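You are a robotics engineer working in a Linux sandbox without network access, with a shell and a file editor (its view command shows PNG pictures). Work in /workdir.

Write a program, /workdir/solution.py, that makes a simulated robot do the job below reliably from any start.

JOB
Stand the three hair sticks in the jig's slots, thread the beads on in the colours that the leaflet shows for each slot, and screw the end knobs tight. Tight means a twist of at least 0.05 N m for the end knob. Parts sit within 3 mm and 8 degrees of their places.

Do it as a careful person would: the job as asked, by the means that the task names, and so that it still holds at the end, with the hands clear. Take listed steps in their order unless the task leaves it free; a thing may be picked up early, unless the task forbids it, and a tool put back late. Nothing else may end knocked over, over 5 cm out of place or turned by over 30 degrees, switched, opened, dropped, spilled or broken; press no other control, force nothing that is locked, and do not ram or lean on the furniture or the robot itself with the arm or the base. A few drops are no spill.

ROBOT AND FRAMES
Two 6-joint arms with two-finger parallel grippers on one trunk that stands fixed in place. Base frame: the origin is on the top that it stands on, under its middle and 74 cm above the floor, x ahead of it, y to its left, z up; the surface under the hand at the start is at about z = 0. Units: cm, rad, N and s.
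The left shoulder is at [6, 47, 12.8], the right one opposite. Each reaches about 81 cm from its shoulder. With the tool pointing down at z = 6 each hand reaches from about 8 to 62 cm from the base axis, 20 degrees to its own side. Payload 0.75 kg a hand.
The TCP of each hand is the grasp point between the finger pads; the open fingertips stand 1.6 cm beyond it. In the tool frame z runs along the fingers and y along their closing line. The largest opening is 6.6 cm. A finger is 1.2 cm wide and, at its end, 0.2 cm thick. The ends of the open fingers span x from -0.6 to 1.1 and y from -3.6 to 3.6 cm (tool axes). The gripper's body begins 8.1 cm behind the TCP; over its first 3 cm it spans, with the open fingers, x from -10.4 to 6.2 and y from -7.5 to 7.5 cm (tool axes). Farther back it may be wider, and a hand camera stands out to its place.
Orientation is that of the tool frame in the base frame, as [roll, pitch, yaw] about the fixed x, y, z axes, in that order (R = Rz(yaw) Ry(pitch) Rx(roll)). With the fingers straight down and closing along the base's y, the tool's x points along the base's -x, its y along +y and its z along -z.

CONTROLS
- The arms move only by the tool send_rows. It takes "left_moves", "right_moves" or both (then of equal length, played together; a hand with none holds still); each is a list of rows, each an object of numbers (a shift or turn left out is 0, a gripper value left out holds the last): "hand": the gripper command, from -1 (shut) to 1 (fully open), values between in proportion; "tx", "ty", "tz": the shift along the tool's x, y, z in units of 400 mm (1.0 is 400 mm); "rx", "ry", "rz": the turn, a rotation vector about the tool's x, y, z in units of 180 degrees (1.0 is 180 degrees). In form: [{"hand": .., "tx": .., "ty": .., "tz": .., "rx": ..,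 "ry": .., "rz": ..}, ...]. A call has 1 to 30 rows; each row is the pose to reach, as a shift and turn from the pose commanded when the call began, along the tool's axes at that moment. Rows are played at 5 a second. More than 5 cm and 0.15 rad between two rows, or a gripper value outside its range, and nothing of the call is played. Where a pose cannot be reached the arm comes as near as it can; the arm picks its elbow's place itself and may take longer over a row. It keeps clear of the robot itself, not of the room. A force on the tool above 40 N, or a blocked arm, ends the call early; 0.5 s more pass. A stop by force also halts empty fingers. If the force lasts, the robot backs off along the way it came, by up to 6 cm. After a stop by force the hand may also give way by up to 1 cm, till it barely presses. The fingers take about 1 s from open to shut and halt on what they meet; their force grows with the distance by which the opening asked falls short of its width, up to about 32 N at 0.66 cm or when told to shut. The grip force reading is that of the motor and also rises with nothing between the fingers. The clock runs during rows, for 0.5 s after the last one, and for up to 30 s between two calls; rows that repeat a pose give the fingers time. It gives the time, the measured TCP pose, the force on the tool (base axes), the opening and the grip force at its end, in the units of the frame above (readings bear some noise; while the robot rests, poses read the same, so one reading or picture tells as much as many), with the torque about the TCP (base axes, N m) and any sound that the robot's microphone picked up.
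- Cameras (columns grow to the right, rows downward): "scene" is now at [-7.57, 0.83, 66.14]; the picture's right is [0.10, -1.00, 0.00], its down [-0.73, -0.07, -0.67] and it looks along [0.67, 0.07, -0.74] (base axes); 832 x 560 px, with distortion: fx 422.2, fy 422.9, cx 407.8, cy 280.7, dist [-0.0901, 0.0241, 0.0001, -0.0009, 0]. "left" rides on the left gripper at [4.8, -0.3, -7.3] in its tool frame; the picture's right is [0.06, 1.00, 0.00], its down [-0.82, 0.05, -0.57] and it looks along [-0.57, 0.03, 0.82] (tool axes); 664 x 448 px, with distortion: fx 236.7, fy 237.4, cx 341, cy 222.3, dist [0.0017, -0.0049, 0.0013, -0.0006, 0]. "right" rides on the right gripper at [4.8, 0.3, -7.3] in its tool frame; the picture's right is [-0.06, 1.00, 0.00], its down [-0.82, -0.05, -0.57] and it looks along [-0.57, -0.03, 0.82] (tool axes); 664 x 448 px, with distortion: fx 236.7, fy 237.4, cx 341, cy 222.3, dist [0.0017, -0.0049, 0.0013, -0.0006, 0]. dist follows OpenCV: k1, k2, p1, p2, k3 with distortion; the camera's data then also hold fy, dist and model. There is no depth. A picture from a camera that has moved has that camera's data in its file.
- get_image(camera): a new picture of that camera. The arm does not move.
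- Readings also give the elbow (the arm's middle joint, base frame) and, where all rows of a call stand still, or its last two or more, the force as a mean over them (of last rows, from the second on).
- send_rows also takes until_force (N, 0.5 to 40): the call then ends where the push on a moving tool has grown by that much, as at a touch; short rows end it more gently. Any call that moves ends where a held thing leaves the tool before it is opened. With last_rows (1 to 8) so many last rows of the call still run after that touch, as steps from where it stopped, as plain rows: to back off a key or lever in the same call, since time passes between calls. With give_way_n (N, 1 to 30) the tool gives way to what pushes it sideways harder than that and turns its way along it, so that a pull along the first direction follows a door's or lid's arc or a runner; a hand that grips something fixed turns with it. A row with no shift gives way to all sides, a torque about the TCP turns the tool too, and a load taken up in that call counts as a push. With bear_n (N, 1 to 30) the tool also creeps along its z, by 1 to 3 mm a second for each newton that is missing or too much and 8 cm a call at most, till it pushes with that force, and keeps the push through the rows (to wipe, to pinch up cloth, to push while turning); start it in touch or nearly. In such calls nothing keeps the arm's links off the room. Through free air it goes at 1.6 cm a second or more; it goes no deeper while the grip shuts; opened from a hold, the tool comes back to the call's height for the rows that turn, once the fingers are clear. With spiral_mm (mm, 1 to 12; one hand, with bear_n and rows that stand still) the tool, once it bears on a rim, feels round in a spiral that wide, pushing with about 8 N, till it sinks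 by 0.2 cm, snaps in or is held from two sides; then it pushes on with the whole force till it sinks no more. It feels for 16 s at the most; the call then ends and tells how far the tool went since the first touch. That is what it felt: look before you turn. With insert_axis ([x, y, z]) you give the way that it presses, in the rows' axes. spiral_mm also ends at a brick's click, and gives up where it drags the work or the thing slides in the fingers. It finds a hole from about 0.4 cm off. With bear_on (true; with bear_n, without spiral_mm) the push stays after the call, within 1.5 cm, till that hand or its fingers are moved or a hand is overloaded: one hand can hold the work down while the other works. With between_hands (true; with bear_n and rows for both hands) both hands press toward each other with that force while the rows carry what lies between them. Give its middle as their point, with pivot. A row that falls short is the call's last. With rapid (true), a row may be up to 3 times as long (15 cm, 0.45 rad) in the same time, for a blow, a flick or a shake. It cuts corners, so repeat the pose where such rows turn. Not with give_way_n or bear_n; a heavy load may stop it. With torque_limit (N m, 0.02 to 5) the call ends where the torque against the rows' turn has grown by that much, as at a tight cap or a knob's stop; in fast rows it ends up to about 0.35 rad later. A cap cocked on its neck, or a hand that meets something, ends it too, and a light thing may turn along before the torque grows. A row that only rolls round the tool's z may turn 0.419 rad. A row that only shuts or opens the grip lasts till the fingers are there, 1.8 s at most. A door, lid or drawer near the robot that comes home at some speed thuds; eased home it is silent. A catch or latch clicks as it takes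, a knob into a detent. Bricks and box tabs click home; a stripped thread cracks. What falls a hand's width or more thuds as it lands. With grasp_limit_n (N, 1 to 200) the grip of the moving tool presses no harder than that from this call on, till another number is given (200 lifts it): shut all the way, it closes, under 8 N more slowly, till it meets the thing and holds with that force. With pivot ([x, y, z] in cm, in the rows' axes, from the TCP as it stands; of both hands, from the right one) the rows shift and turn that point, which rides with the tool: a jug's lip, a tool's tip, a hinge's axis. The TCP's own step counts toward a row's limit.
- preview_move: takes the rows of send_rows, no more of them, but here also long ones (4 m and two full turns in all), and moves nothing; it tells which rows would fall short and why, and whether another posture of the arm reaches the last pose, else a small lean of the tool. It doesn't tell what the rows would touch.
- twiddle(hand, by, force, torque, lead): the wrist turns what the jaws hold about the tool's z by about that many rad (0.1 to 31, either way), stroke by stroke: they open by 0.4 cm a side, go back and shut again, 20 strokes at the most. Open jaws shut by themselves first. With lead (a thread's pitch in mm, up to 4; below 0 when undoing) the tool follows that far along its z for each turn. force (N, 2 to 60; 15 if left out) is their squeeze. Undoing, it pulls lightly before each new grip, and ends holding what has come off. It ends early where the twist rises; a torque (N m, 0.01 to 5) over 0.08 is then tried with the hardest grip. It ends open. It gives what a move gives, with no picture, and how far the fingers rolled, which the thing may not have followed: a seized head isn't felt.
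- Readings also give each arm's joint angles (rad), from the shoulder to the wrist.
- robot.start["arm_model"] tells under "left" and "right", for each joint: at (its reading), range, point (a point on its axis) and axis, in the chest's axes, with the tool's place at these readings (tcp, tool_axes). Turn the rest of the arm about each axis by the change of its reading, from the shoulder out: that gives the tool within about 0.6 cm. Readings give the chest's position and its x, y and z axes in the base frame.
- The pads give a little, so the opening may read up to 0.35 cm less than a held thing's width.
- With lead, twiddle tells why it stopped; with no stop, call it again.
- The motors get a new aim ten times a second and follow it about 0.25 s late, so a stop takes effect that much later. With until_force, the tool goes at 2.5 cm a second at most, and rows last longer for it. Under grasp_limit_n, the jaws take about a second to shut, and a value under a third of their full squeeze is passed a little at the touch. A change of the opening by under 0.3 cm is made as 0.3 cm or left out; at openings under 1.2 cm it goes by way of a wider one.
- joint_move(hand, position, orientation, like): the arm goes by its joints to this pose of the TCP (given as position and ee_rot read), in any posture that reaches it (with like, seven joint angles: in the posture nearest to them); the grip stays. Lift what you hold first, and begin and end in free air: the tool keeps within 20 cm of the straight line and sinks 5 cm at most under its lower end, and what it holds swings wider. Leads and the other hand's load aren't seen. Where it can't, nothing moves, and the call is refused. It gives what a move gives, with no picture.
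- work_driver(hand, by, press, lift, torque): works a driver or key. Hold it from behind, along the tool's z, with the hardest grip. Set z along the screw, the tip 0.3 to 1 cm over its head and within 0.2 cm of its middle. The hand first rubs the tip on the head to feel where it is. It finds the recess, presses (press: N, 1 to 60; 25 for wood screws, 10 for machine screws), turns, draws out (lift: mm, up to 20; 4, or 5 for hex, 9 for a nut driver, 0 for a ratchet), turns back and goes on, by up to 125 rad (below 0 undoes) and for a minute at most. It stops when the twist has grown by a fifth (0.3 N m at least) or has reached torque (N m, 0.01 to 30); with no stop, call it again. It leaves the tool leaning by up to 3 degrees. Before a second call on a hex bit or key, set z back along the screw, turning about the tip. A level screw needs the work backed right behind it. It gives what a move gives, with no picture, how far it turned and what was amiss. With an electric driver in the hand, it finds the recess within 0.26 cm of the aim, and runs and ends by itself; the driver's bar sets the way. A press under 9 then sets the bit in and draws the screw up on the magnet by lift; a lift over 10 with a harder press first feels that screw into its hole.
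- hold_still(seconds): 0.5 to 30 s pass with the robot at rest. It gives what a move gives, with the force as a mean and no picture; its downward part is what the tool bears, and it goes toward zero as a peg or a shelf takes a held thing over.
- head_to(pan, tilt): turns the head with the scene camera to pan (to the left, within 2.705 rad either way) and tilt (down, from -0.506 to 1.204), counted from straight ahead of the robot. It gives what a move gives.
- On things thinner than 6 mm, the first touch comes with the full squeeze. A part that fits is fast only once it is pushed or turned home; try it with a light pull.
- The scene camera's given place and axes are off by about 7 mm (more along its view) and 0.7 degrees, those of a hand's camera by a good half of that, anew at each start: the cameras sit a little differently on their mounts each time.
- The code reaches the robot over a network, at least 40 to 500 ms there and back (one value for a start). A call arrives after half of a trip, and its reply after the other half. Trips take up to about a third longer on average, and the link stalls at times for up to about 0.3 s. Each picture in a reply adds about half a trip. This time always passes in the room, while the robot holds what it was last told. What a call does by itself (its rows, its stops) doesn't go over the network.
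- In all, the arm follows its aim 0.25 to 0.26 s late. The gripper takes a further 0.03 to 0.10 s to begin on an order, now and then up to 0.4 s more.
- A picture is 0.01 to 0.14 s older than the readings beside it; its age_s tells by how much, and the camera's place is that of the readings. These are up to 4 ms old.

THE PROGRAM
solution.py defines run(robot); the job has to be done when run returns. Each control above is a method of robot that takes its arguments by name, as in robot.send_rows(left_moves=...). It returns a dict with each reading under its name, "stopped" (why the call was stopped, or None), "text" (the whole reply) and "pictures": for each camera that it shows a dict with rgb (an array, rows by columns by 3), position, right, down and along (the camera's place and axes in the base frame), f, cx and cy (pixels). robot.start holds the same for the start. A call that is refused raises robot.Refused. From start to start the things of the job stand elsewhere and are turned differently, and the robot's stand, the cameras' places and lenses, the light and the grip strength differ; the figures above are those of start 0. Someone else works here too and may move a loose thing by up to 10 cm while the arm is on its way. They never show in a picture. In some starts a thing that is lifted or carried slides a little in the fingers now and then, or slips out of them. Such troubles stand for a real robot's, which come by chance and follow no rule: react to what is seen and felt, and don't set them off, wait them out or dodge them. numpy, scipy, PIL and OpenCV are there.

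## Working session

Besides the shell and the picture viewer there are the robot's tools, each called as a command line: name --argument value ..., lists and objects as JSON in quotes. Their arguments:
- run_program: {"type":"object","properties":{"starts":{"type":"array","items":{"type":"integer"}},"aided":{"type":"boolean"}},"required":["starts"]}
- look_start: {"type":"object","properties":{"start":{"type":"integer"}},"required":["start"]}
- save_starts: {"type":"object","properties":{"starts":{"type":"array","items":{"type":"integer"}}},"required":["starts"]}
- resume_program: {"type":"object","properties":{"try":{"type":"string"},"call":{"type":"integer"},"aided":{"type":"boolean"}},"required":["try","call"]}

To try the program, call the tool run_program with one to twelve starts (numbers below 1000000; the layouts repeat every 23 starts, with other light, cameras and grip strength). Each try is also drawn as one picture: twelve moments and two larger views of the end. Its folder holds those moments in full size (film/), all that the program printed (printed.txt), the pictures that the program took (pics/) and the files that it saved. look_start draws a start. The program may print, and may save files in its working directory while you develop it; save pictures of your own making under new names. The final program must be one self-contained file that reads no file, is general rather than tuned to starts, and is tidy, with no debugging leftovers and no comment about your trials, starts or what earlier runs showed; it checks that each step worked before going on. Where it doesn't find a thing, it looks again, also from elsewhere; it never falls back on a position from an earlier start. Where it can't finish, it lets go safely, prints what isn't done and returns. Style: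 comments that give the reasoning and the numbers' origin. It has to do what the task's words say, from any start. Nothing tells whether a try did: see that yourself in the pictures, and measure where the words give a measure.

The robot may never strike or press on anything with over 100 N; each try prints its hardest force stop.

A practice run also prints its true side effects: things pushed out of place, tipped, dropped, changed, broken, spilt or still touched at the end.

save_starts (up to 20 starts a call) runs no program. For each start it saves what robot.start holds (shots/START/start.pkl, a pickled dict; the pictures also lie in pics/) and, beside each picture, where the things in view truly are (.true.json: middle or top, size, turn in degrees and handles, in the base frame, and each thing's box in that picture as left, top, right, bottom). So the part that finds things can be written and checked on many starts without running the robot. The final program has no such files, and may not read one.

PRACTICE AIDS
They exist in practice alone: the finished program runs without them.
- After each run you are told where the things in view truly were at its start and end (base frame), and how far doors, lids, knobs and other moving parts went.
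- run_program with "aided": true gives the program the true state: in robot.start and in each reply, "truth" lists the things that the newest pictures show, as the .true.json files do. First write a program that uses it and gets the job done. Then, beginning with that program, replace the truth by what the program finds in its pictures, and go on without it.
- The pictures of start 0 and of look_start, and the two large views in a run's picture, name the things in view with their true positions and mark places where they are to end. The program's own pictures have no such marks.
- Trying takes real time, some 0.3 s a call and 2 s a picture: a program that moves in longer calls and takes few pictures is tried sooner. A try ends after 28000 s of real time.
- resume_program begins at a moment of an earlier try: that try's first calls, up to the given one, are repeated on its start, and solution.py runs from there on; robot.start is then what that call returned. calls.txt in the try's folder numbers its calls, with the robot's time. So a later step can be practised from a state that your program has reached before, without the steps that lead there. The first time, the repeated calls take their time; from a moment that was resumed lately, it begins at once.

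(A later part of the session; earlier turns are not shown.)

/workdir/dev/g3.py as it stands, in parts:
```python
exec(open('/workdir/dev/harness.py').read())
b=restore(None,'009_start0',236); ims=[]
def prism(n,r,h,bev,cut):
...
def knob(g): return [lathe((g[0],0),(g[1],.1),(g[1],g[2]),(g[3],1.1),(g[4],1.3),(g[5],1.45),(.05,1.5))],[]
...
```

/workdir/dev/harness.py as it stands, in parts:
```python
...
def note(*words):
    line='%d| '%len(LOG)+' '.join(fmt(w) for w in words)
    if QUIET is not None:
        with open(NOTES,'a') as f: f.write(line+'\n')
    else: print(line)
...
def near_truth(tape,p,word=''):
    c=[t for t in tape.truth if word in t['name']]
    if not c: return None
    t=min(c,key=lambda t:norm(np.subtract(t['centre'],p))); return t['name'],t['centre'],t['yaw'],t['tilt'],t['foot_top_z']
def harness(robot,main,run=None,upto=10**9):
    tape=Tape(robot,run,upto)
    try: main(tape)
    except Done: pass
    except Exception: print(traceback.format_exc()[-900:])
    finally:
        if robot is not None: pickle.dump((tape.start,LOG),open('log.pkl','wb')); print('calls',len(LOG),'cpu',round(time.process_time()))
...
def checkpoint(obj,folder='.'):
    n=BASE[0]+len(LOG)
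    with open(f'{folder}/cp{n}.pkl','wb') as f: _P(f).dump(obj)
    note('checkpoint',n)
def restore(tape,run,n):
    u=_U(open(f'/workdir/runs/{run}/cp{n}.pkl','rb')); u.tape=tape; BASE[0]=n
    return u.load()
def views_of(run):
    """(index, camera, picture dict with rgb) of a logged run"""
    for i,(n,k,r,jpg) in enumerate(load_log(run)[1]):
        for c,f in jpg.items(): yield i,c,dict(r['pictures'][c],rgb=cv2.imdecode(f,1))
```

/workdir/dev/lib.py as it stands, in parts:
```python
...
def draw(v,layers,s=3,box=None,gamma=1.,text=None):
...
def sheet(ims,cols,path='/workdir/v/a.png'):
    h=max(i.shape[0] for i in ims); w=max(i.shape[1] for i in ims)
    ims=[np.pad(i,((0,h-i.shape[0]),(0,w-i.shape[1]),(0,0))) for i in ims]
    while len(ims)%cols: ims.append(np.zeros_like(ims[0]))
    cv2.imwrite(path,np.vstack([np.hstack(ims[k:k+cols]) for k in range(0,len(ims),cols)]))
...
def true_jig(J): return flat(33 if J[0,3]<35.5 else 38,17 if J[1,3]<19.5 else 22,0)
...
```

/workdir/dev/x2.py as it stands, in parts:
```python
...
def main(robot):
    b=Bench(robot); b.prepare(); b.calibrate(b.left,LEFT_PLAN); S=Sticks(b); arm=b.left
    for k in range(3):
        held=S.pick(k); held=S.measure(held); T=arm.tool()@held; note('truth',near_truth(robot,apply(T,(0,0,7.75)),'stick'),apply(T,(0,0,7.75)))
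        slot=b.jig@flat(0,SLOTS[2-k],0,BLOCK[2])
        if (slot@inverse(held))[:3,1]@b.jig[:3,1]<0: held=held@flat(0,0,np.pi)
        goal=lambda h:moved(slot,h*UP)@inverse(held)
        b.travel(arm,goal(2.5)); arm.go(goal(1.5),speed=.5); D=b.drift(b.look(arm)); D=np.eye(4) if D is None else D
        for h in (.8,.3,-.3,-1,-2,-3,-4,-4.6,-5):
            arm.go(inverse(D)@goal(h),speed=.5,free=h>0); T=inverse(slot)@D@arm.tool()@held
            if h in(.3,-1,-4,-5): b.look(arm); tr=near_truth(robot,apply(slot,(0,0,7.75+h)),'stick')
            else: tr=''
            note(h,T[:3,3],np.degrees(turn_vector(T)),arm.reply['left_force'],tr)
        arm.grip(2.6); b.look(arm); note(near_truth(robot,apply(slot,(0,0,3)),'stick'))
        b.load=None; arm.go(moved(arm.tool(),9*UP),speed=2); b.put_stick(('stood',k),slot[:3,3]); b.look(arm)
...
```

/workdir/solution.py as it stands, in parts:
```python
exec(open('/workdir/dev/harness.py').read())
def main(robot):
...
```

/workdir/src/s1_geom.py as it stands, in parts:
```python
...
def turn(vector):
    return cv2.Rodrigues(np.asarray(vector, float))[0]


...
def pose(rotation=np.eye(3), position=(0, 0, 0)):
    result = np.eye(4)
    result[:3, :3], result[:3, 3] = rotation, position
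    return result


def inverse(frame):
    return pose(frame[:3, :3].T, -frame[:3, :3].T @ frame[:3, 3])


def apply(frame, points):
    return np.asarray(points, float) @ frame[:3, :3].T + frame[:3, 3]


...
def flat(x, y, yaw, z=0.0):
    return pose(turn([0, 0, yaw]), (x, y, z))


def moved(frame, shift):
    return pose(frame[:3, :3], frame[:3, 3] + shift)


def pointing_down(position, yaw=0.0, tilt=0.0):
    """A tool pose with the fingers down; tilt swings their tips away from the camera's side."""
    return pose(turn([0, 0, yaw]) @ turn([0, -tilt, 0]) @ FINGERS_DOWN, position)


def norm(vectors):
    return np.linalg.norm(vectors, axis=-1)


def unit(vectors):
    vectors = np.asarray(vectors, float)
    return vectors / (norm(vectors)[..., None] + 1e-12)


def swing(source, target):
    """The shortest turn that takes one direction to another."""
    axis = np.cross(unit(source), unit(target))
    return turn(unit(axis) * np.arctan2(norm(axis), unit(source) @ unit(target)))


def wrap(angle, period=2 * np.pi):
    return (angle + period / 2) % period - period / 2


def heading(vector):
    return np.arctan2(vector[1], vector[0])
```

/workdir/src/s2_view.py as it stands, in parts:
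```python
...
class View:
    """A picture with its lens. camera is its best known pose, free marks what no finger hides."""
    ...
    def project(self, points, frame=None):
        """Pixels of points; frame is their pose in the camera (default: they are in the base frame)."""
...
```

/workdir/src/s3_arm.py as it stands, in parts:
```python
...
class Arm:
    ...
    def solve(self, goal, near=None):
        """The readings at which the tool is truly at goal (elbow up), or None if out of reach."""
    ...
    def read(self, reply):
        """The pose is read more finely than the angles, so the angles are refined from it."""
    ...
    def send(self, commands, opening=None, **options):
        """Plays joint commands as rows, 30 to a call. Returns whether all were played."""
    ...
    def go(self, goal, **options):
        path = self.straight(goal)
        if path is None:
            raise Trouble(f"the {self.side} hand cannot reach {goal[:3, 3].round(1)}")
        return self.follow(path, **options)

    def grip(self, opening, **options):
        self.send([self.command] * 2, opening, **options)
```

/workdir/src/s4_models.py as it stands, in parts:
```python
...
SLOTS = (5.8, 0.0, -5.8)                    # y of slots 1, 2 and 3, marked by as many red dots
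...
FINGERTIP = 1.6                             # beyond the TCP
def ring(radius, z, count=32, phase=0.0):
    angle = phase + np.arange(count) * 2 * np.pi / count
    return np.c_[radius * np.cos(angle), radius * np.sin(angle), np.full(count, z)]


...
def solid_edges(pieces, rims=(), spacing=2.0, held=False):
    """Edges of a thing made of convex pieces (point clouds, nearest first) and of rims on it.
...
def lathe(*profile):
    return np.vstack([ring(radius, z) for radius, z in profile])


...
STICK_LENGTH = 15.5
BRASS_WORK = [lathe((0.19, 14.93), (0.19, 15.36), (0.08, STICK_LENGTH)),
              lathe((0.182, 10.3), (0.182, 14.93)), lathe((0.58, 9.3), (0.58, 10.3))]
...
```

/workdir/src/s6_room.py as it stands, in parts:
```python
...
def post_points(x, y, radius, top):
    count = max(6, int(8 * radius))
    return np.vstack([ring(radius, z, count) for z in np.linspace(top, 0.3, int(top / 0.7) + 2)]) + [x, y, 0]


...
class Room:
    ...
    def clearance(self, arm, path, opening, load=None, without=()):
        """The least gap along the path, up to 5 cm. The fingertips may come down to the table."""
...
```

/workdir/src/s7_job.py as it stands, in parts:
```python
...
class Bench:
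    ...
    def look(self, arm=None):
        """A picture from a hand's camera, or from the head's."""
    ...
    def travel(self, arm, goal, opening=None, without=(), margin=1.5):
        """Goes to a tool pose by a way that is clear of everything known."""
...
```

View /workdir/v/a.png

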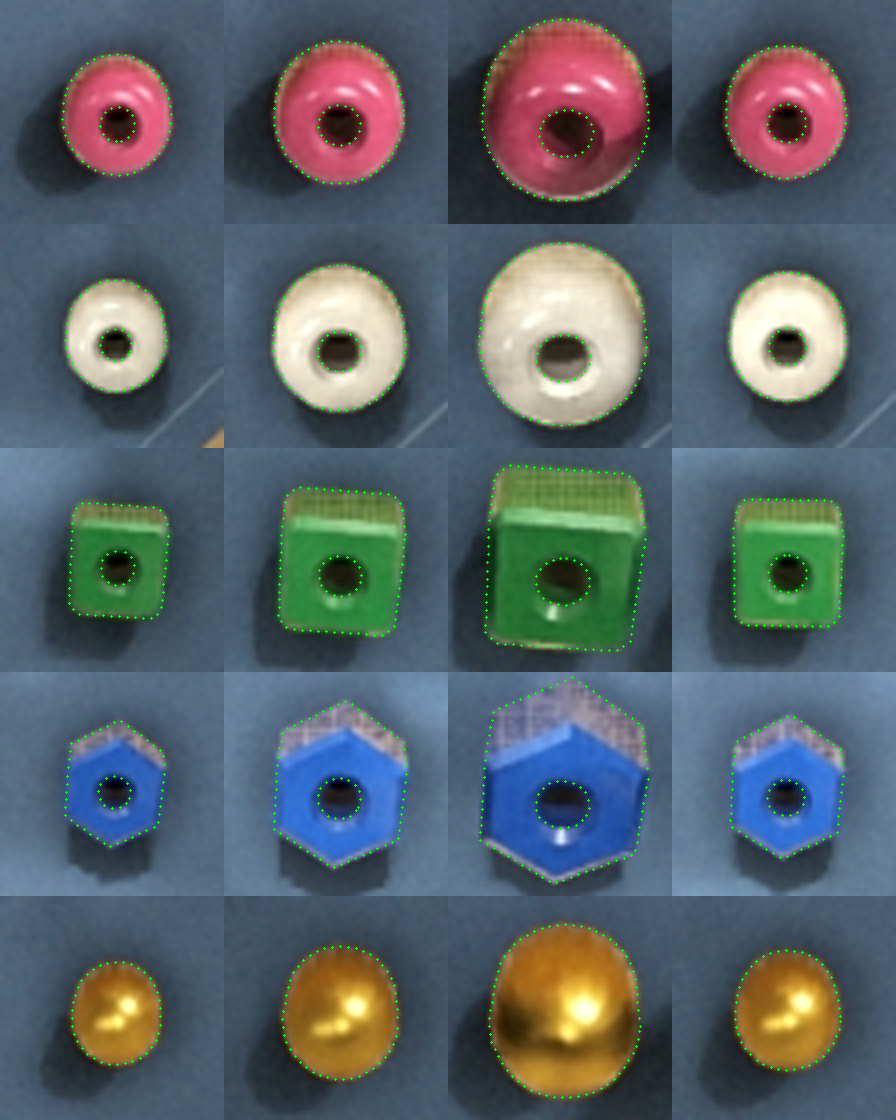

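```bash
cd /workdir; python - <<'EOF'
import re
p='src/s4_models.py'; s=open(p).read()
s+='''

def prism(sides, radius, bevel, corner):
    """A bead with flat sides, one of them facing y, with bevelled edges and cut corners."""
    return np.array([turn([0, 0, 2 * np.pi * k / sides]) @ (sign * (r * np.tan(np.pi / sides) - corner), r, z)
                     for r, z in ((radius - bevel, -0.6), (radius, bevel - 0.6), (radius, 0.6 - bevel), (radius - bevel, 0.6))
                     for k in range(sides) for sign in (-1, 1)])


# Beads and knobs have z along the hole and their origin 0.6 above the foot, half a bead's height.
BEAD = 1.2
BARREL = lathe((0.55, -0.6), (0.77, -0.45), (0.81, -0.25), (0.81, 0.25), (0.77, 0.45), (0.55, 0.6))
KNOB = lathe((0.62, -0.6), (0.72, -0.5), (0.72, 0.27), (0.64, 0.5), (0.48, 0.7), (0.25, 0.85), (0.05, 0.9))
# For each kind: its outline, its width between the fingers and the number of its flat sides.
SHAPES = {"white": (BARREL, 1.6, 0), "pink": (BARREL, 1.6, 0), "yellow": (BARREL, 1.6, 0),
          "green": (prism(4, 0.725, 0.095, 0.125), 1.4, 4), "blue": (prism(6, 0.76, 0.075, 0), 1.5, 6),
          "knob": (KNOB, 1.4, 0)}


class Part:
    """A bead or a knob. frame is in the base frame, or in the tool's while the part is held."""

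    def __init__(self, kind, frame):
        self.kind, self.frame = kind, frame
        self.outline, self.width, self.sides = SHAPES[kind]

    def edges(self, held=False):
        def visible(view, frame):
            eye = unit(inverse(frame)[:3, 3])
            end = np.sign(eye[2])
            holed = abs(eye[2]) > 0.55 and (self.kind != "knob" or end < 0)
            return solid_edges([self.outline], [(ring(0.258, 0.46 * end), 0)] * int(holed), 1.5, held)(view, frame)
        return visible
'''
open(p,'w').write(s)
p='src/s3_arm.py'; s=open(p).read()
s=s.replace('''    def grip(self, opening, **options):''','''    def miss(self, goal):
        """Where the tool is relative to goal, along goal's axes."""
        return (inverse(goal) @ self.tool())[:3, 3]

    def reach(self, goal, tolerance, speed=0.6):
        """A move in free air that is repeated while friction leaves it short."""
        for _ in range(4):
            self.go(goal, speed=speed)
            if np.all(np.abs(self.miss(goal)) < tolerance):
                break

    def grip(self, opening, **options):''')
open(p,'w').write(s)
EOF
cat > src/s9_parts.py <<'EOF'


def back(tool, distance):
    return tool @ pose(position=(0, 0, -distance))


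class Parts:
    """Picks beads and knobs off the table and puts them on the sticks."""

    def __init__(self, bench):
        self.bench, self.room = bench, bench.room

    @staticmethod
    def grasp(part, yaw, tilt):
        """The tool pose with the part between the fingertips and these just clear of the table."""
        tool = pointing_down(part.frame[:3, 3], yaw, tilt)
        # A knob has to sit on the wrist's axis to be turned; beads go to the middle of the pads.
        x = 0.0 if part.kind == "knob" and tilt == 0 else 0.3 + 0.25 * tilt
        corner = max((0.79 - x) * np.sin(tilt), (-0.19 - x) * np.sin(tilt))
        depth = (part.frame[2, 3] - (0.2 - 0.1 * abs(tilt)) - corner) / np.cos(tilt)
        return tool @ pose(position=(-x, 0, depth - FINGERTIP))

    def plan(self, arm, part, tilts):
        """The yaw and tilt that take an upright part with the most room and the least tilt."""
        period = 2 * np.pi / (part.sides or 24)
        first = wrap(heading(part.frame[:, 0]), period) if part.sides else 0
        outward = heading(part.frame[:3, 3] - arm.shoulder)
        best = 0, None
        for tilt in tilts:
            for yaw in wrap(first + period * np.arange(part.sides or 24)):
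                cost = abs(tilt) + 0.1 * abs(wrap(yaw - outward))
                if 2 - cost < best[0]:
                    continue
                tool = self.grasp(part, yaw, tilt)
                path = [arm.solve(back(tool, distance)) for distance in (0, 3, 6)]
                if all(q is not None for q in path):
                    gap = self.room.clearance(arm, path, part.width + 1.2, without=[part])
                    if gap > 0.25 and 1 + min(gap, 1) - cost > best[0]:
                        best = 1 + min(gap, 1) - cost, (yaw, tilt)
        return best[1]

    def sight(self, arm, part, spread):
        view = self.bench.look(arm)
        fit = Fit(part.edges(), [(view, view.camera)], part.frame,
                  [spread, spread, 0.1, 0, 0, 0.5 * spread * bool(part.sides)], (4 + 30 * spread, 4, 2, 1.5))
        note("sight", part.kind, fit.support, fit.count, fit.frame[:3, 3] - part.frame[:3, 3])
        part.frame = fit.frame
        return fit.support > 0.6

    def pick(self, arm, part, tilts):
        bench, opening = self.bench, part.width + 1.2
        yaw, tilt = self.plan(arm, part, tilts)
        bench.travel(arm, back(self.grasp(part, yaw, tilt), 6), opening)
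        self.sight(arm, part, 0.4)
        yaw, tilt = self.plan(arm, part, [tilt])
        arm.go(back(self.grasp(part, yaw, tilt), 5), speed=1)
        arm.go(back(self.grasp(part, yaw, tilt), 2.5), speed=1.2)
        self.sight(arm, part, 0.1)
        if part.sides:
            yaw += wrap(heading(part.frame[:, 0]) - yaw, 2 * np.pi / part.sides)
        tool = self.grasp(part, yaw, tilt)
        arm.reach(back(tool, 1.1), 0.2)
        arm.reach(tool, (0.1, 0.2, 0.13), 0.4)
        note("at grasp", arm.miss(tool))
        held = inverse(arm.tool()) @ part.frame
        arm.grip(0, grasp_limit_n=15)
        note("grip", arm.width, arm.squeeze)
        del self.room.things[part]
        part.frame = pose(held[:3, :3], held[:3, 3] * [1, 0, 1])
        arm.go(back(arm.tool(), 3), speed=1.5, free=False)
        bench.load = (-0.8, 1.4, -1, 1, 0, 2)

    def sight_held(self, arm, view, part):
        """Fits the part between the fingers and blanks it for whatever is looked for next."""
        pivot = pose(position=part.frame[:3, 3])
        fit = Fit(part.edges(True), [(view, arm.mount)], part.frame, [0.15, 0.05, 0.1, 0.03, 0.06, 0.05],
                  (10, 4, 2, 1.5), pivot=pivot)
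        note("held", fit.support, fit.count, fit.frame[:3, 3], fit.frame[:3, 3] - part.frame[:3, 3], fit.frame[:3, 2])
        part.frame = fit.frame
        pixels = view.project(part.outline * 1.15, inverse(arm.mount) @ fit.frame)
        cv2.fillConvexPoly(view.free, cv2.convexHull(np.int32(pixels)), 0)

    def sight_pin(self, view, stick, beads):
        """The stick leans a little in its slot, so the pin is found afresh for every part."""
        bare = 10.3 + BEAD * beads
        pieces = [BRASS_WORK[0], lathe((0.182, bare), (0.182, 14.93))] if beads < 4 else [
            lathe((0.19, bare), (0.19, 15.36), (0.08, STICK_LENGTH))]
        fit = Fit(solid_edges(pieces, spacing=1.0), [(view, view.camera)], stick, [0.1, 0.1, 0.01, 0.02, 0.02, 0],
                  (16, 6, 2, 1.5), brass_inside)
        note("pin", fit.support, fit.count, apply(inverse(stick) @ fit.frame, (0, 0, STICK_LENGTH)), fit.frame[:3, 2])
        return fit.frame

    def over_pin(self, part, stick, height):
        """The tool pose that holds the part's foot on the pin's line, height above its tip."""
        level = pointing_down((0, 0, 0), heading(self.bench.jig[:, 0]))[:3, :3]
        rotation = swing(level @ part.frame[:3, 2], stick[:3, 2]) @ level
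        return pose(rotation, apply(stick, (0, 0, STICK_LENGTH + height)) - rotation @ apply(part.frame, (0, 0, -0.6)))

    def aim(self, part, slot, beads):
        bench, arm = self.bench, self.bench.left
        stick = bench.jig @ flat(0, SLOTS[slot], 0, 1.2)
        bench.travel(arm, self.over_pin(part, stick, 4))
        arm.reach(self.over_pin(part, stick, 2.8), 0.15)
        view = bench.look(arm)
        self.sight_held(arm, view, part)
        stick = self.sight_pin(view, stick, beads)
        arm.go(self.over_pin(part, stick, 1.5), speed=0.6)
        arm.reach(self.over_pin(part, stick, 0.45), (0.07, 0.07, 0.2), 0.4)
        note("aimed", arm.miss(self.over_pin(part, stick, 0.45)))
        return stick
EOF
cat > dev/x4.py <<'EOF'
exec(open('/workdir/dev/harness.py').read())
def from_truth(robot,b):
    M=b.jig@inverse(true_jig(b.jig)); parts=[]
    for t in robot.truth:
        k=t['name'].split()[0].replace('end','knob')
        if k in SHAPES and t['centre'][2]<1:
            p=Part(k,M@flat(*t['centre'][:2],np.radians(t['yaw']),.6)); parts.append(p); b.room.things[p]=post_points(*p.frame[:2,3],.8,1.3)
    return parts
def main(robot):
    b=restore(robot,'009_start0',236); arm=b.left; del b.out
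    for n in SHAPES: del b.room.things[n]
    b.look(); parts=from_truth(robot,b); P=Parts(b); slot=0
    for n,(kind,x,y) in enumerate([('green',40.5,14),('white',45.8,31.4),('blue',32.5,31.8),('pink',28.2,-2.7),('knob',31.6,-1.6)]):
        part=min(parts,key=lambda p:norm(p.frame[:2,3]-(x,y))); P.pick(arm,part,[0])
        stick=P.aim(part,slot,n); b.look(arm); at=apply(stick,(0,0,15.5)); note(near_truth(robot,at,'' if n else 'bead'),near_truth(robot,at,'stick'))
        if kind=='knob': b.part=part; b.stick=stick; checkpoint(b); break
        seat=-5.2+1.2*n+.1
        for h in [h for h in (-.3,-1.3,-3) if h>seat+.3]+[seat]:
            g=P.over_pin(part,stick,h); arm.go(g,speed=.4,free=False); b.look(arm); note(h,arm.miss(g),arm.reply['left_force'],near_truth(robot,at+h*UP+.6*UP,kind))
        arm.grip(2.6); b.load=None; arm.go(P.over_pin(part,stick,3),speed=1.5); b.look(arm); note(near_truth(robot,at+h*UP+.6*UP,kind))
def run(robot): harness(robot,main)
EOF
cp dev/x4.py solution.py
```

```text
(no output)
```

resume_program --try "009_start0" --call 236 --aided true

```text
start 0: the program ran to its end; ended at 468 s after 123 calls; force stops 0; side effects: hs knob0 is still touched; picture: runs/010_start0/film.png
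truly, at the start (base frame, cm): hair stick middle [29.3, 40.2, 8.6], turned -66.0 degrees; green bead middle [36.2, 2.2, 0.6], turned 155.0 degrees; white bead middle [45.8, 31.3, 0.6], turned -161.0 degrees; pink bead middle [44.6, -0.5, 0.6], turned -46.0 degrees; white bead middle [45.9, 35.8, 0.6], turned 124.0 degrees; hair stick middle [33.8, 40.5, 8.6], turned -131.0 degrees; blue bead middle [25.3, 8.1, 0.6], turned -64.0 degrees; yellow bead middle [39.9, -8.3, 0.6], turned -71.0 degrees; blue bead middle [32.2, 32.1, 0.6], turned 19.0 degrees; white bead middle [48.4, -10.3, 0.6], turned -110.0 degrees; hair stick middle [38.8, 40.6, 8.6], turned -21.0 degrees; pink bead middle [44.8, 40.0, 0.6], turned 142.0 degrees; green bead middle [40.5, 14.0, 0.6], turned -53.0 degrees; yellow bead middle [41.8, 9.2, 0.6], turned 57.0 degrees; pink bead middle [28.4, -2.7, 0.6], turned -164.0 degrees; end knob middle [31.8, -1.7, 0.7], turned -160.0 degrees
truly, at the end (base frame, cm): hair stick middle [33.1, 11.1, 9.0], turned -93.0 degrees; green bead middle [36.3, 2.2, 0.6], turned 161.0 degrees; white bead middle [33.3, 22.5, 13.2], turned -74.0 degrees; pink bead middle [44.6, -0.5, 0.6], turned -46.0 degrees; white bead middle [45.9, 35.8, 0.6], turned 124.0 degrees; hair stick middle [33.5, 40.6, 8.5], turned -124.0 degrees; blue bead middle [25.3, 8.1, 0.6], turned -64.0 degrees; yellow bead middle [39.9, -8.3, 0.6], turned -71.0 degrees; blue bead middle [33.2, 22.5, 14.4], turned 60.0 degrees; white bead middle [48.4, -10.3, 0.6], turned -110.0 degrees; hair stick middle [33.1, 22.7, 9.0], turned -90.0 degrees; pink bead middle [44.8, 40.0, 0.6], turned 142.0 degrees; green bead middle [33.2, 22.5, 12.0], turned -88.0 degrees; yellow bead middle [42.0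, 9.1, 0.6], turned 58.0 degrees; pink bead middle [33.3, 22.5, 15.6], turned -168.0 degrees; end knob middle [33.3, 22.4, 17.9], turned -101.0 degrees
calls 123 cpu 4
```

```bash
cd /workdir; cat runs/010_start0/notes.txt
```

```text
3| sight green 0.95 81 [ 0.01  0.06 -0.  ]
6| sight green 0.94 102 [-0.01 -0.    0.02]
8| at grasp [-0.01  0.04 -0.13]
9| grip 1.34 13.50
15| held 0.85 110 [0.23 0.02 1.21] [-0.08  0.02 -0.09] [-0. -0. -1.]
15| pin 0.55 44 [ 0.13 -0.29 15.5 ] [ 0.01 -0.02  1.  ]
18| aimed [-0.07  0.03  0.03]
19| [green bead [33.10 22.50 17.80] -88.00 1 [17.20 18.40]] [hair stick [33.10 22.70 9.00] -90.00 2 [1.20 16.70]]
21| -0.30 [-0.03 -0.03 -0.16] [4.20 -3.70 0.70] [green bead [33.10 22.40 17.30] -88.00 1 [16.60 17.90]]
23| -1.30 [-0.06 -0.07  0.  ] [0.50 -0.80 2.20] [green bead [33.10 22.40 16.10] -88.00 1 [15.50 16.70]]
25| -3 [-0.07 -0.06  0.06] [0.20 -0.20 1.10] [green bead [33.10 22.50 14.30] -88.00 1 [13.70 15.00]]
27| -5.10 [-0.18 -0.01 -0.05] [-0.40 0.00 2.40] [green bead [33.10 22.60 12.40] -88.00 1 [11.70 13.00]]
30| [green bead [33.20 22.50 12.00] -89.00 2 [11.40 12.60]]
32| sight white 0.96 75 [0.05 0.04 0.  ]
35| sight white 1.00 97 [ 0.01 -0.04  0.01]
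37| at grasp [-0.07  0.02 -0.05]
38| grip 1.50 12.90
43| held 0.81 95 [0.27 0.01 1.24] [-0.11  0.01 -0.  ] [-0.06  0.01 -1.  ]
43| pin 0.32 20 [ 0.32 -0.29 15.49] [ 0.02 -0.02  1.  ]
45| aimed [ 0.05  0.   -0.04]
46| [white bead [33.20 22.50 17.90] -73.00 3 [17.20 18.50]] [hair stick [33.10 22.70 9.00] -90.00 2 [1.20 16.70]]
48| -0.30 [-0.05  0.    0.29] [-0.20 -0.30 0.20] [white bead [33.20 22.50 16.80] -73.00 3 [16.20 17.50]]
50| -1.30 [0.02 0.06 0.18] [2.70 -2.30 1.00] [white bead [33.20 22.60 15.90] -73.00 3 [15.30 16.60]]
52| -3 [-0.02 -0.03  0.04] [0.40 -1.30 2.50] [white bead [33.10 22.50 14.30] -73.00 3 [13.70 15.00]]
54| -3.90 [ 0.01 -0.    0.  ] [0.60 -0.50 1.70] [white bead [33.10 22.50 13.50] -73.00 3 [12.90 14.20]]
57| [white bead [33.20 22.50 13.20] -74.00 2 [12.60 13.80]]
59| sight blue 0.90 75 [ 0.06 -0.03 -0.02]
62| sight blue 0.92 97 [ 0.01 -0.01  0.04]
64| at grasp [-0.07  0.02 -0.05]
65| grip 1.48 13.00
70| held 0.62 78 [ 0.3  -0.01  1.31] [-0.07 -0.01  0.08] [ 0.03 -0.   -1.  ]
70| pin 0.57 27 [ 0.29 -0.3  15.49] [ 0.02 -0.02  1.  ]
72| aimed [0.02 0.04 0.15]
73| [blue bead [33.30 22.50 17.70] 60.00 3 [17.00 18.30]] [hair stick [33.10 22.70 9.00] -90.00 2 [1.20 16.70]]
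75| -0.30 [ 0.01  0.01 -0.02] [0.70 -1.00 1.70] [blue bead [33.20 22.50 17.10] 60.00 3 [16.40 17.70]]
77| -1.30 [-0.1  -0.03  0.07] [0.60 -0.10 2.70] [blue bead [33.30 22.50 16.00] 60.00 3 [15.30 16.60]]
79| -2.70 [ 0.01 -0.02  0.05] [0.80 0.50 1.70] [blue bead [33.20 22.50 14.60] 60.00 3 [14.00 15.30]]
82| [blue bead [33.20 22.50 14.40] 60.00 2 [13.80 15.00]]
84| sight pink 0.95 76 [-0.01  0.02  0.06]
87| sight pink 0.96 93 [ 0.02 -0.02  0.05]
90| at grasp [ 0.   -0.05 -0.11]
91| grip 1.48 15.80
96| held 0.74 86 [0.31 0.01 1.33] [0.01 0.01 0.13] [-0.01  0.01 -1.  ]
96| pin 0.47 14 [ 0.34 -0.33 15.49] [ 0.02 -0.02  1.  ]
98| aimed [0.06 0.05 0.15]
99| [pink bead [33.20 22.50 17.60] -164.00 2 [17.00 18.20]] [hair stick [33.10 22.70 9.00] -90.00 2 [1.20 16.70]]
101| -0.30 [ 0.06  0.07 -0.17] [1.50 -0.40 2.50] [pink bead [33.30 22.50 17.20] -164.00 2 [16.50 17.80]]
103| -1.50 [-0.13 -0.05 -0.09] [0.50 0.30 2.30] [pink bead [33.40 22.40 15.80] -164.00 2 [15.20 16.50]]
106| [pink bead [33.30 22.50 15.60] -168.00 2 [15.00 16.20]]
108| sight knob 1.00 55 [-0.02 -0.07  0.03]
111| sight knob 1.00 69 [0.01 0.02 0.04]
113| at grasp [0.03 0.07 0.08]
114| grip 1.33 13.50
120| held 0.89 75 [-0.06  0.01  1.05] [-0.03  0.01  0.  ] [-0.01 -0.   -1.  ]
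120| pin 0.95 21 [ 0.35 -0.33 15.49] [ 0.02 -0.02  1.  ]
122| aimed [-0.01 -0.01 -0.07]
123| [pink bead [33.30 22.50 15.60] -168.00 2 [15.00 16.20]] [hair stick [33.10 22.70 9.00] -90.00 2 [1.20 16.80]]
123| checkpoint 359
```

```bash
cd /workdir; cat > dev/g4.py <<'EOF'
exec(open('/workdir/dev/harness.py').read())
ims=[]
for i,c,p in views_of(sys.argv[1]):
    if i+1 in eval(sys.argv[2]): ims.append(draw(View(p),[],3,(290,110,390,240),text=str(i+1)))
sheet(ims,5)
EOF
python dev/g4.py 010_start0 "[15,43,70,96,120,19,46,73,99,123,23,50,77,103,106]"
```

```text
(no output)
```

View /workdir/v/a.png

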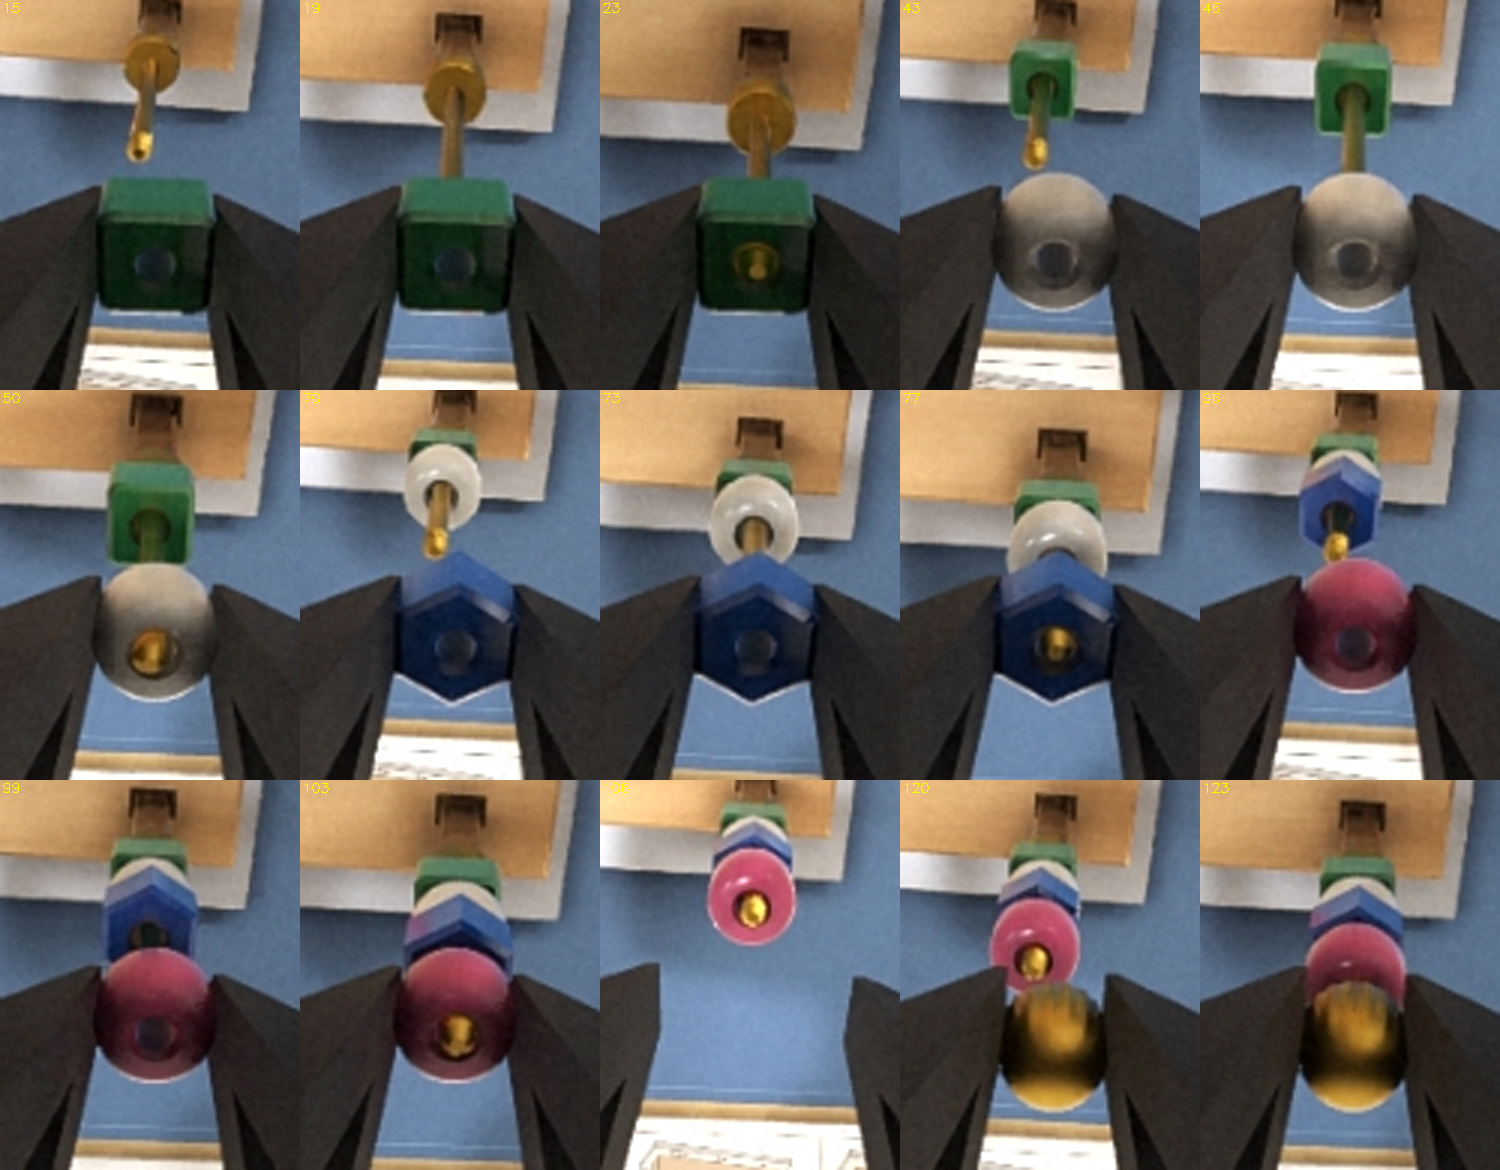

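```bash
cd /workdir; cat > dev/x5.py <<'EOF'
exec(open('/workdir/dev/harness.py').read())
def tr(robot,p):
    return [(t['name'][:5],t['centre'],t['yaw'],t['tilt']) for t in robot.truth if norm(np.subtract(t['centre'],p)[:2])<1.2 and (t['centre'][2]>15 or 'stick' in t['name'])]
def main(robot):
    b=restore(robot,'010_start0',359); arm=b.left; P=Parts(b); part,stick=b.part,b.stick; at=apply(stick,(0,0,15.5))
    for h in (0.1,-.15,-.35,-.55):
        g=P.over_pin(part,stick,h); arm.go(g,speed=.3,free=False); b.look(arm); note(h,arm.miss(g),arm.reply['left_force'],tr(robot,at))
    checkpoint(b)
    for k in range(5):
        arm.read(robot.twiddle(hand='left',by=9.0,force=15,torque=0.07,lead=0.7)); t=arm.reply['text']; note(t[t.find('head pan'):]); note(arm.miss(g),arm.width,arm.reply['left_force'],arm.reply['left_ft_torque'],arm.q[5],arm.reply['time_s']); b.look(arm); note(tr(robot,at))
    note([k for k in arm.reply])
def run(robot): harness(robot,main)
EOF
cp dev/x5.py solution.py
```

```text
(no output)
```

resume_program --try "010_start0" --call 359 --aided true

```text
start 0: the program ran to its end; ended at 686 s after 18 calls; force stops 0; side effects: none; picture: runs/011_start0/film.png
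truly, at the start (base frame, cm): hair stick middle [29.3, 40.2, 8.6], turned -66.0 degrees; green bead middle [36.2, 2.2, 0.6], turned 155.0 degrees; white bead middle [45.8, 31.3, 0.6], turned -161.0 degrees; pink bead middle [44.6, -0.5, 0.6], turned -46.0 degrees; white bead middle [45.9, 35.8, 0.6], turned 124.0 degrees; hair stick middle [33.8, 40.5, 8.6], turned -131.0 degrees; blue bead middle [25.3, 8.1, 0.6], turned -64.0 degrees; yellow bead middle [39.9, -8.3, 0.6], turned -71.0 degrees; blue bead middle [32.2, 32.1, 0.6], turned 19.0 degrees; white bead middle [48.4, -10.3, 0.6], turned -110.0 degrees; hair stick middle [38.8, 40.6, 8.6], turned -21.0 degrees; pink bead middle [44.8, 40.0, 0.6], turned 142.0 degrees; green bead middle [40.5, 14.0, 0.6], turned -53.0 degrees; yellow bead middle [41.8, 9.2, 0.6], turned 57.0 degrees; pink bead middle [28.4, -2.7, 0.6], turned -164.0 degrees; end knob middle [31.8, -1.7, 0.7], turned -160.0 degrees
truly, at the end (base frame, cm): hair stick middle [33.1, 11.1, 9.0], turned -93.0 degrees; green bead middle [36.3, 2.2, 0.6], turned 161.0 degrees; white bead middle [33.0, 22.5, 13.2], turned -133.0 degrees; pink bead middle [44.6, -0.5, 0.6], turned -46.0 degrees; white bead middle [45.9, 35.8, 0.6], turned 124.0 degrees; hair stick middle [33.5, 40.6, 8.5], turned -124.0 degrees; blue bead middle [25.3, 8.1, 0.6], turned -64.0 degrees; yellow bead middle [39.9, -8.3, 0.6], turned -71.0 degrees; blue bead middle [33.0, 22.5, 14.4], turned -91.0 degrees; white bead middle [48.4, -10.3, 0.6], turned -110.0 degrees; hair stick middle [33.0, 22.7, 9.0], turned -92.0 degrees; pink bead middle [44.8, 40.0, 0.6], turned 142.0 degrees; green bead middle [33.0, 22.6, 12.0], turned -113.0 degrees; yellow bead middle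 [42.0, 9.1, 0.6], turned 58.0 degrees; pink bead middle [33.1, 22.5, 15.6], turned -88.0 degrees; end knob middle [33.0, 22.5, 17.1], turned 101.0 degrees
calls 18 cpu 1
```

```bash
cd /workdir; cat runs/011_start0/notes.txt
```

```text
2| 0.10 [-0.02  0.08 -0.13] [0.90 -1.00 2.30] [[hair  [33.10 22.70 9.00] -90.00 2] [pink  [33.30 22.40 15.60] -166.00 2] [end k [33.30 22.50 17.60] -102.00 2]]
4| -0.15 [-0.    0.07 -0.13] [2.60 -2.40 0.20] [[hair  [33.10 22.70 9.00] -90.00 2] [pink  [33.20 22.60 15.60] -164.00 2] [end k [33.20 22.50 17.40] -102.00 2]]
6| -0.35 [-0.06  0.02 -0.27] [2.70 -2.20 7.60] [[hair  [33.10 22.70 8.90] -90.00 2] [pink  [33.20 22.50 15.60] -164.00 2] [end k [33.30 22.40 17.30] -102.00 2]]
8| -0.55 [-0.07 -0.02 -0.3 ] [1.10 -1.30 8.90] [[hair  [33.10 22.60 8.90] -90.00 2] [pink  [33.30 22.50 15.60] -165.00 2] [end k [33.30 22.40 17.30] -103.00 2]]
8| checkpoint 367
9| head pan, tilt: [0.328, 0.948]
fingers rolled: 9.006
strokes: 5
9| [ 0.19 -0.13  0.02] 4.21 [1.00 -1.50 1.00] [0.06 0.06 0.02] -1.91 521.60
10| [[hair  [33.00 22.70 9.00] -95.00 1] [pink  [33.10 22.50 15.60] 176.00 1] [end k [33.10 22.50 17.20] 108.00 1]]
11| head pan, tilt: [0.328, 0.948]
fingers rolled: 9.006
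strokes: 4
11| [ 0.36 -0.14  0.03] 4.23 [1.90 -2.10 1.00] [0.06 0.06 0.00] -1.51 571.20
12| [[hair  [33.00 22.70 9.00] -96.00 1] [pink  [33.00 22.60 15.60] 151.00 1] [end k [33.00 22.60 17.10] -29.00 1]]
13| head pan, tilt: [0.328, 0.948]
fingers rolled: 9.006
strokes: 4
13| [0.34 0.09 0.22] 2.20 [2.60 -1.90 1.30] [0.05 0.10 -0.02] -1.08 610.00
14| [[hair  [33.00 22.70 9.00] -96.00 1] [pink  [32.90 22.60 15.60] -138.00 1] [end k [33.00 22.50 17.10] 96.00 1]]
15| head pan, tilt: [0.328, 0.948]
fingers rolled: 9.006
strokes: 5
15| [0.24 0.08 0.16] 2.49 [0.00 -0.80 0.40] [0.05 0.06 0.02] -0.63 647.80
16| [[hair  [33.00 22.70 9.00] -91.00 1] [pink  [33.00 22.40 15.60] 68.00 1] [end k [33.10 22.50 17.10] 101.00 1]]
17| head pan, tilt: [0.328, 0.948]
fingers rolled: 9.006
strokes: 5
17| [0.19 0.2  0.23] 2.51 [0.70 -0.40 1.00] [0.05 0.08 -0.02] -0.19 685.60
18| [[hair  [33.00 22.70 9.00] -92.00 1] [pink  [33.10 22.50 15.60] -88.00 1] [end k [33.00 22.50 17.10] 101.00 1]]
18| [stopped text time_s left_position left_ee_rot left_force left_mean force left_ft_torque left_gripper_width left_grasp_force left_joint angles left_elbow right_position right_ee_rot right_force right_mean force right_ft_torque right_gripper_width right_grasp_force right_joint angles right_elbow chest position chest axes head pan, tilt fingers rolled strokes truth pictures]
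```

```bash
cd /workdir; cat > dev/x6.py <<'EOF'
exec(open('/workdir/dev/harness.py').read())
def tr(robot,p):
    return [(t['name'][:5],t['foot_top_z'][0],t['yaw']) for t in robot.truth if norm(np.subtract(t['centre'],p)[:2])<1.2 and (t['centre'][2]>15 or 'stick' in t['name'])]
def roll(arm,to,step=.3,**o):
    n=int(abs(to-arm.command[5])/step)+1
    return arm.send([np.r_[arm.command[:5],a] for a in np.linspace(arm.command[5],to,n+1)[1:]],**o)
def main(robot):
    b=restore(robot,'011_start0',367); arm=b.left; P=Parts(b); part,stick=b.part,b.stick; at=apply(stick,(0,0,15.5))
    def log(s):
        b.look(arm); t=arm.reply['text']; note(s,arm.q[5],arm.tool()[:3,3]-at,arm.width,arm.squeeze,arm.reply['left_force'],arm.reply['left_ft_torque'],tr(robot,at),t[t.find('head pan')+30:])
    note(arm.limits[5]); log('start')
    roll(arm,2.9,torque_limit=.04); log('first')
    for k in range(7):
        arm.grip(2.4); 
        g=pose(arm.tool()[:3,:3],at+UP*(1.6-.5+.55)); arm.go(moved(g,.5*UP),speed=.5); arm.reach(g,.08,.3)
        roll(arm,-2.8,.4); arm.grip(0,grasp_limit_n=20); log('gripped')
        done=roll(arm,0,.25,torque_limit=.04); log('half')
        done=done and roll(arm,2.8,.25,torque_limit=.04); log('turned')
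        if not done: break
    checkpoint(b)
    for k in range(14):
        roll(arm,arm.command[5]+.06); log('step')
def run(robot): harness(robot,main)
EOF
cp dev/x6.py solution.py
```

```text
(no output)
```

resume_program --try "011_start0" --call 367 --aided true

```text
start 0: the program ran to its end; ended at 505 s after 41 calls; force stops 0; side effects: hs knob0 is still touched; picture: runs/012_start0/film.png
truly, at the start (base frame, cm): hair stick middle [29.3, 40.2, 8.6], turned -66.0 degrees; green bead middle [36.2, 2.2, 0.6], turned 155.0 degrees; white bead middle [45.8, 31.3, 0.6], turned -161.0 degrees; pink bead middle [44.6, -0.5, 0.6], turned -46.0 degrees; white bead middle [45.9, 35.8, 0.6], turned 124.0 degrees; hair stick middle [33.8, 40.5, 8.6], turned -131.0 degrees; blue bead middle [25.3, 8.1, 0.6], turned -64.0 degrees; yellow bead middle [39.9, -8.3, 0.6], turned -71.0 degrees; blue bead middle [32.2, 32.1, 0.6], turned 19.0 degrees; white bead middle [48.4, -10.3, 0.6], turned -110.0 degrees; hair stick middle [38.8, 40.6, 8.6], turned -21.0 degrees; pink bead middle [44.8, 40.0, 0.6], turned 142.0 degrees; green bead middle [40.5, 14.0, 0.6], turned -53.0 degrees; yellow bead middle [41.8, 9.2, 0.6], turned 57.0 degrees; pink bead middle [28.4, -2.7, 0.6], turned -164.0 degrees; end knob middle [31.8, -1.7, 0.7], turned -160.0 degrees
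truly, at the end (base frame, cm): hair stick middle [33.1, 11.1, 9.0], turned -93.0 degrees; green bead middle [36.3, 2.2, 0.6], turned 161.0 degrees; white bead middle [32.6, 22.3, 13.2], turned -61.0 degrees; pink bead middle [44.6, -0.5, 0.6], turned -46.0 degrees; white bead middle [45.9, 35.8, 0.6], turned 124.0 degrees; hair stick middle [33.5, 40.6, 8.5], turned -124.0 degrees; blue bead middle [25.3, 8.1, 0.6], turned -64.0 degrees; yellow bead middle [39.9, -8.3, 0.6], turned -71.0 degrees; blue bead middle [32.6, 22.3, 14.4], turned 75.0 degrees; white bead middle [48.4, -10.3, 0.6], turned -110.0 degrees; hair stick middle [32.8, 22.6, 9.0], turned -90.0 degrees; pink bead middle [44.8, 40.0, 0.6], turned 142.0 degrees; green bead middle [32.7, 22.4, 12.0], turned -83.0 degrees; yellow bead middle [42.0, 9.1, 0.6], turned 58.0 degrees; pink bead middle [32.5, 22.2, 15.6], turned -161.0 degrees; end knob middle [32.5, 22.2, 17.3], turned -101.0 degrees
calls 41 cpu 1
```

```bash
cd /workdir; cat runs/012_start0/notes.txt
```

```text
0| [-3.05  3.05]
1| start 0.78 [ 0.03 -0.06  1.41] 1.32 13.10 [1.10 -1.30 8.90] [0.07 0.10 0.02] [[hair  1.20 -90.00] [pink  14.90 -165.00] [end k 16.50 -103.00]] 
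2| STOPPED send_rows stopped in row 3 (left hand): the torque grew by the amount asked; the commanded pose is now the measured one
3| first 1.37 [-0.06 -0.06  1.21] 1.32 13.70 [0.90 -0.70 3.20] [0.04 0.06 0.00] [[hair  1.20 -84.00] [pink  15.00 -158.00] [end k 16.50 -94.00]] 
stopped in row 3 (left hand): the torque grew by the amount asked; the commanded pose is now the measured one
10| gripped -2.80 [-0.08  0.06  1.41] 1.27 18.70 [0.80 -0.20 1.10] [0.00 -0.14 -0.01] [[hair  1.20 -86.00] [pink  15.00 -160.00] [end k 16.60 -96.00]] 
11| STOPPED send_rows stopped in row 3 (left hand): the torque grew by the amount asked; the commanded pose is now the measured one
12| half -2.55 [-0.06  0.05  1.41] 1.27 18.90 [1.80 -1.70 1.50] [0.08 0.08 -0.03] [[hair  1.20 -88.00] [pink  15.00 -162.00] [end k 16.60 -98.00]] 
stopped in row 3 (left hand): the torque grew by the amount asked; the commanded pose is now the measured one
13| turned -2.55 [-0.06  0.05  1.41] 1.27 18.90 [1.80 -1.70 1.50] [0.08 0.08 -0.03] [[hair  1.20 -88.00] [pink  15.00 -162.00] [end k 16.60 -98.00]] 
stopped in row 3 (left hand): the torque grew by the amount asked; the commanded pose is now the measured one
13| checkpoint 380
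15| step -2.50 [-0.06  0.05  1.41] 1.27 18.10 [1.20 -0.40 2.10] [0.06 0.03 -0.01] [[hair  1.20 -84.00] [pink  15.00 -159.00] [end k 16.60 -95.00]] 
17| step -2.44 [-0.04  0.03  1.41] 1.26 18.20 [1.80 -0.80 3.70] [0.07 0.09 -0.07] [[hair  1.20 -82.00] [pink  15.00 -156.00] [end k 16.60 -91.00]] 
19| step -2.38 [-0.01  0.02  1.4 ] 1.25 18.20 [3.10 -2.40 3.90] [0.09 0.10 -0.02] [[hair  1.20 -82.00] [pink  15.00 -156.00] [end k 16.60 -91.00]] 
21| step -2.32 [-0.01  0.09  1.4 ] 1.25 17.60 [0.00 -0.50 0.80] [-0.03 -0.13 -0.07] [[hair  1.20 -82.00] [pink  15.00 -156.00] [end k 16.60 -91.00]] 
23| step -2.26 [-0.02  0.08  1.41] 1.25 18.40 [1.00 -0.80 0.80] [0.00 0.03 -0.03] [[hair  1.20 -81.00] [pink  15.00 -155.00] [end k 16.60 -90.00]] 
25| step -2.20 [-0.01  0.09  1.41] 1.25 17.60 [2.60 -1.30 0.70] [0.09 0.05 -0.03] [[hair  1.20 -80.00] [pink  15.00 -154.00] [end k 16.60 -89.00]] 
27| step -2.13 [0.01 0.08 1.42] 1.18 18.10 [1.00 0.70 -0.60] [0.04 0.04 -0.04] [[hair  1.20 -84.00] [pink  15.00 -156.00] [end k 16.60 -94.00]] 
29| step -2.08 [0.01 0.08 1.42] 1.18 18.90 [1.00 -0.30 0.00] [0.01 0.09 -0.03] [[hair  1.20 -82.00] [pink  15.00 -154.00] [end k 16.60 -92.00]] 
31| step -2.02 [0.03 0.11 1.42] 1.13 16.60 [1.00 0.80 0.60] [-0.01 0.04 -0.02] [[hair  1.20 -85.00] [pink  15.00 -156.00] [end k 16.60 -94.00]] 
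33| step -1.96 [0.05 0.13 1.42] 1.13 17.00 [0.90 1.10 -0.80] [-0.07 -0.13 -0.07] [[hair  1.20 -83.00] [pink  15.00 -154.00] [end k 16.60 -92.00]] 
35| step -1.90 [0.05 0.18 1.41] 1.11 18.20 [-0.50 1.50 -1.90] [-0.03 -0.05 0.00] [[hair  1.20 -83.00] [pink  15.00 -155.00] [end k 16.60 -93.00]] 
37| step -1.84 [0.04 0.22 1.43] 1.09 18.60 [1.50 1.70 -0.10] [0.01 0.08 -0.04] [[hair  1.20 -82.00] [pink  15.00 -153.00] [end k 16.60 -91.00]] 
39| step -1.78 [0.1  0.25 1.46] 0.67 1.80 [1.20 2.30 -0.30] [0.03 0.03 0.01] [[hair  1.20 -90.00]] 
40| STOPPED send_rows stopped in row 1 (left hand): the held thing left the tool; the commanded pose is now the measured one
41| step -1.77 [0.23 0.4  1.47] 0.00 25.00 [0.30 3.90 -0.90] [0.00 -0.09 -0.02] [[hair  1.20 -90.00]] 
stopped in row 1 (left hand): the held thing left the tool; the commanded pose is now the measured one
```

```bash
cd /workdir; cat > dev/x6.py <<'EOF'
exec(open('/workdir/dev/harness.py').read())
def tr(robot,p):
    return [(t['name'][:5],t['foot_top_z'][0],t['yaw'],t['centre'][:2] if 'knob' in t['name'] else '') for t in robot.truth if norm(np.subtract(t['centre'],p)[:2])<1.2 and (t['centre'][2]>15 or 'stick' in t['name'])]
def roll(arm,to,step=.3,hold=1,**o):
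    n=int(abs(to-arm.command[5])/step)+1
    return arm.send([np.r_[arm.command[:5],a] for a in list(np.linspace(arm.command[5],to,n+1)[1:])+[to]*hold],**o)
def main(robot):
    b=restore(robot,'011_start0',367); arm=b.left; P=Parts(b); part,stick=b.part,b.stick; at=apply(stick,(0,0,15.5))
    def log(s):
        b.look(arm); note(s,arm.q[5],round(1000*(arm.q[5]-arm.command[5])),arm.tool()[:3,3]-at,arm.width,arm.squeeze,arm.reply['left_force'],arm.reply['left_ft_torque'][2],tr(robot,at))
    log('start')
    roll(arm,-2.8,torque_limit=.04); log('first')
    for k in range(7):
        arm.grip(2.4); roll(arm,2.8,.4)
        g=pose(arm.tool()[:3,:3],at+UP*(1.6-.5+.4)); arm.go(moved(g,.5*UP),speed=.5); arm.reach(g,.08,.3)
        arm.grip(0,grasp_limit_n=200); log('gripped')
        done=roll(arm,0,.2,torque_limit=.04); log('half')
        done=done and roll(arm,-2.8,.2,torque_limit=.04); log('turned')
        if not done: break
    checkpoint(b)
    for k in range(10):
        roll(arm,arm.command[5]-.06); log('step')
    for k in range(16):
        roll(arm,arm.command[5]+.06); log('undo')
def run(robot): harness(robot,main)
EOF
cp dev/x6.py solution.py
```

```text
(no output)
```

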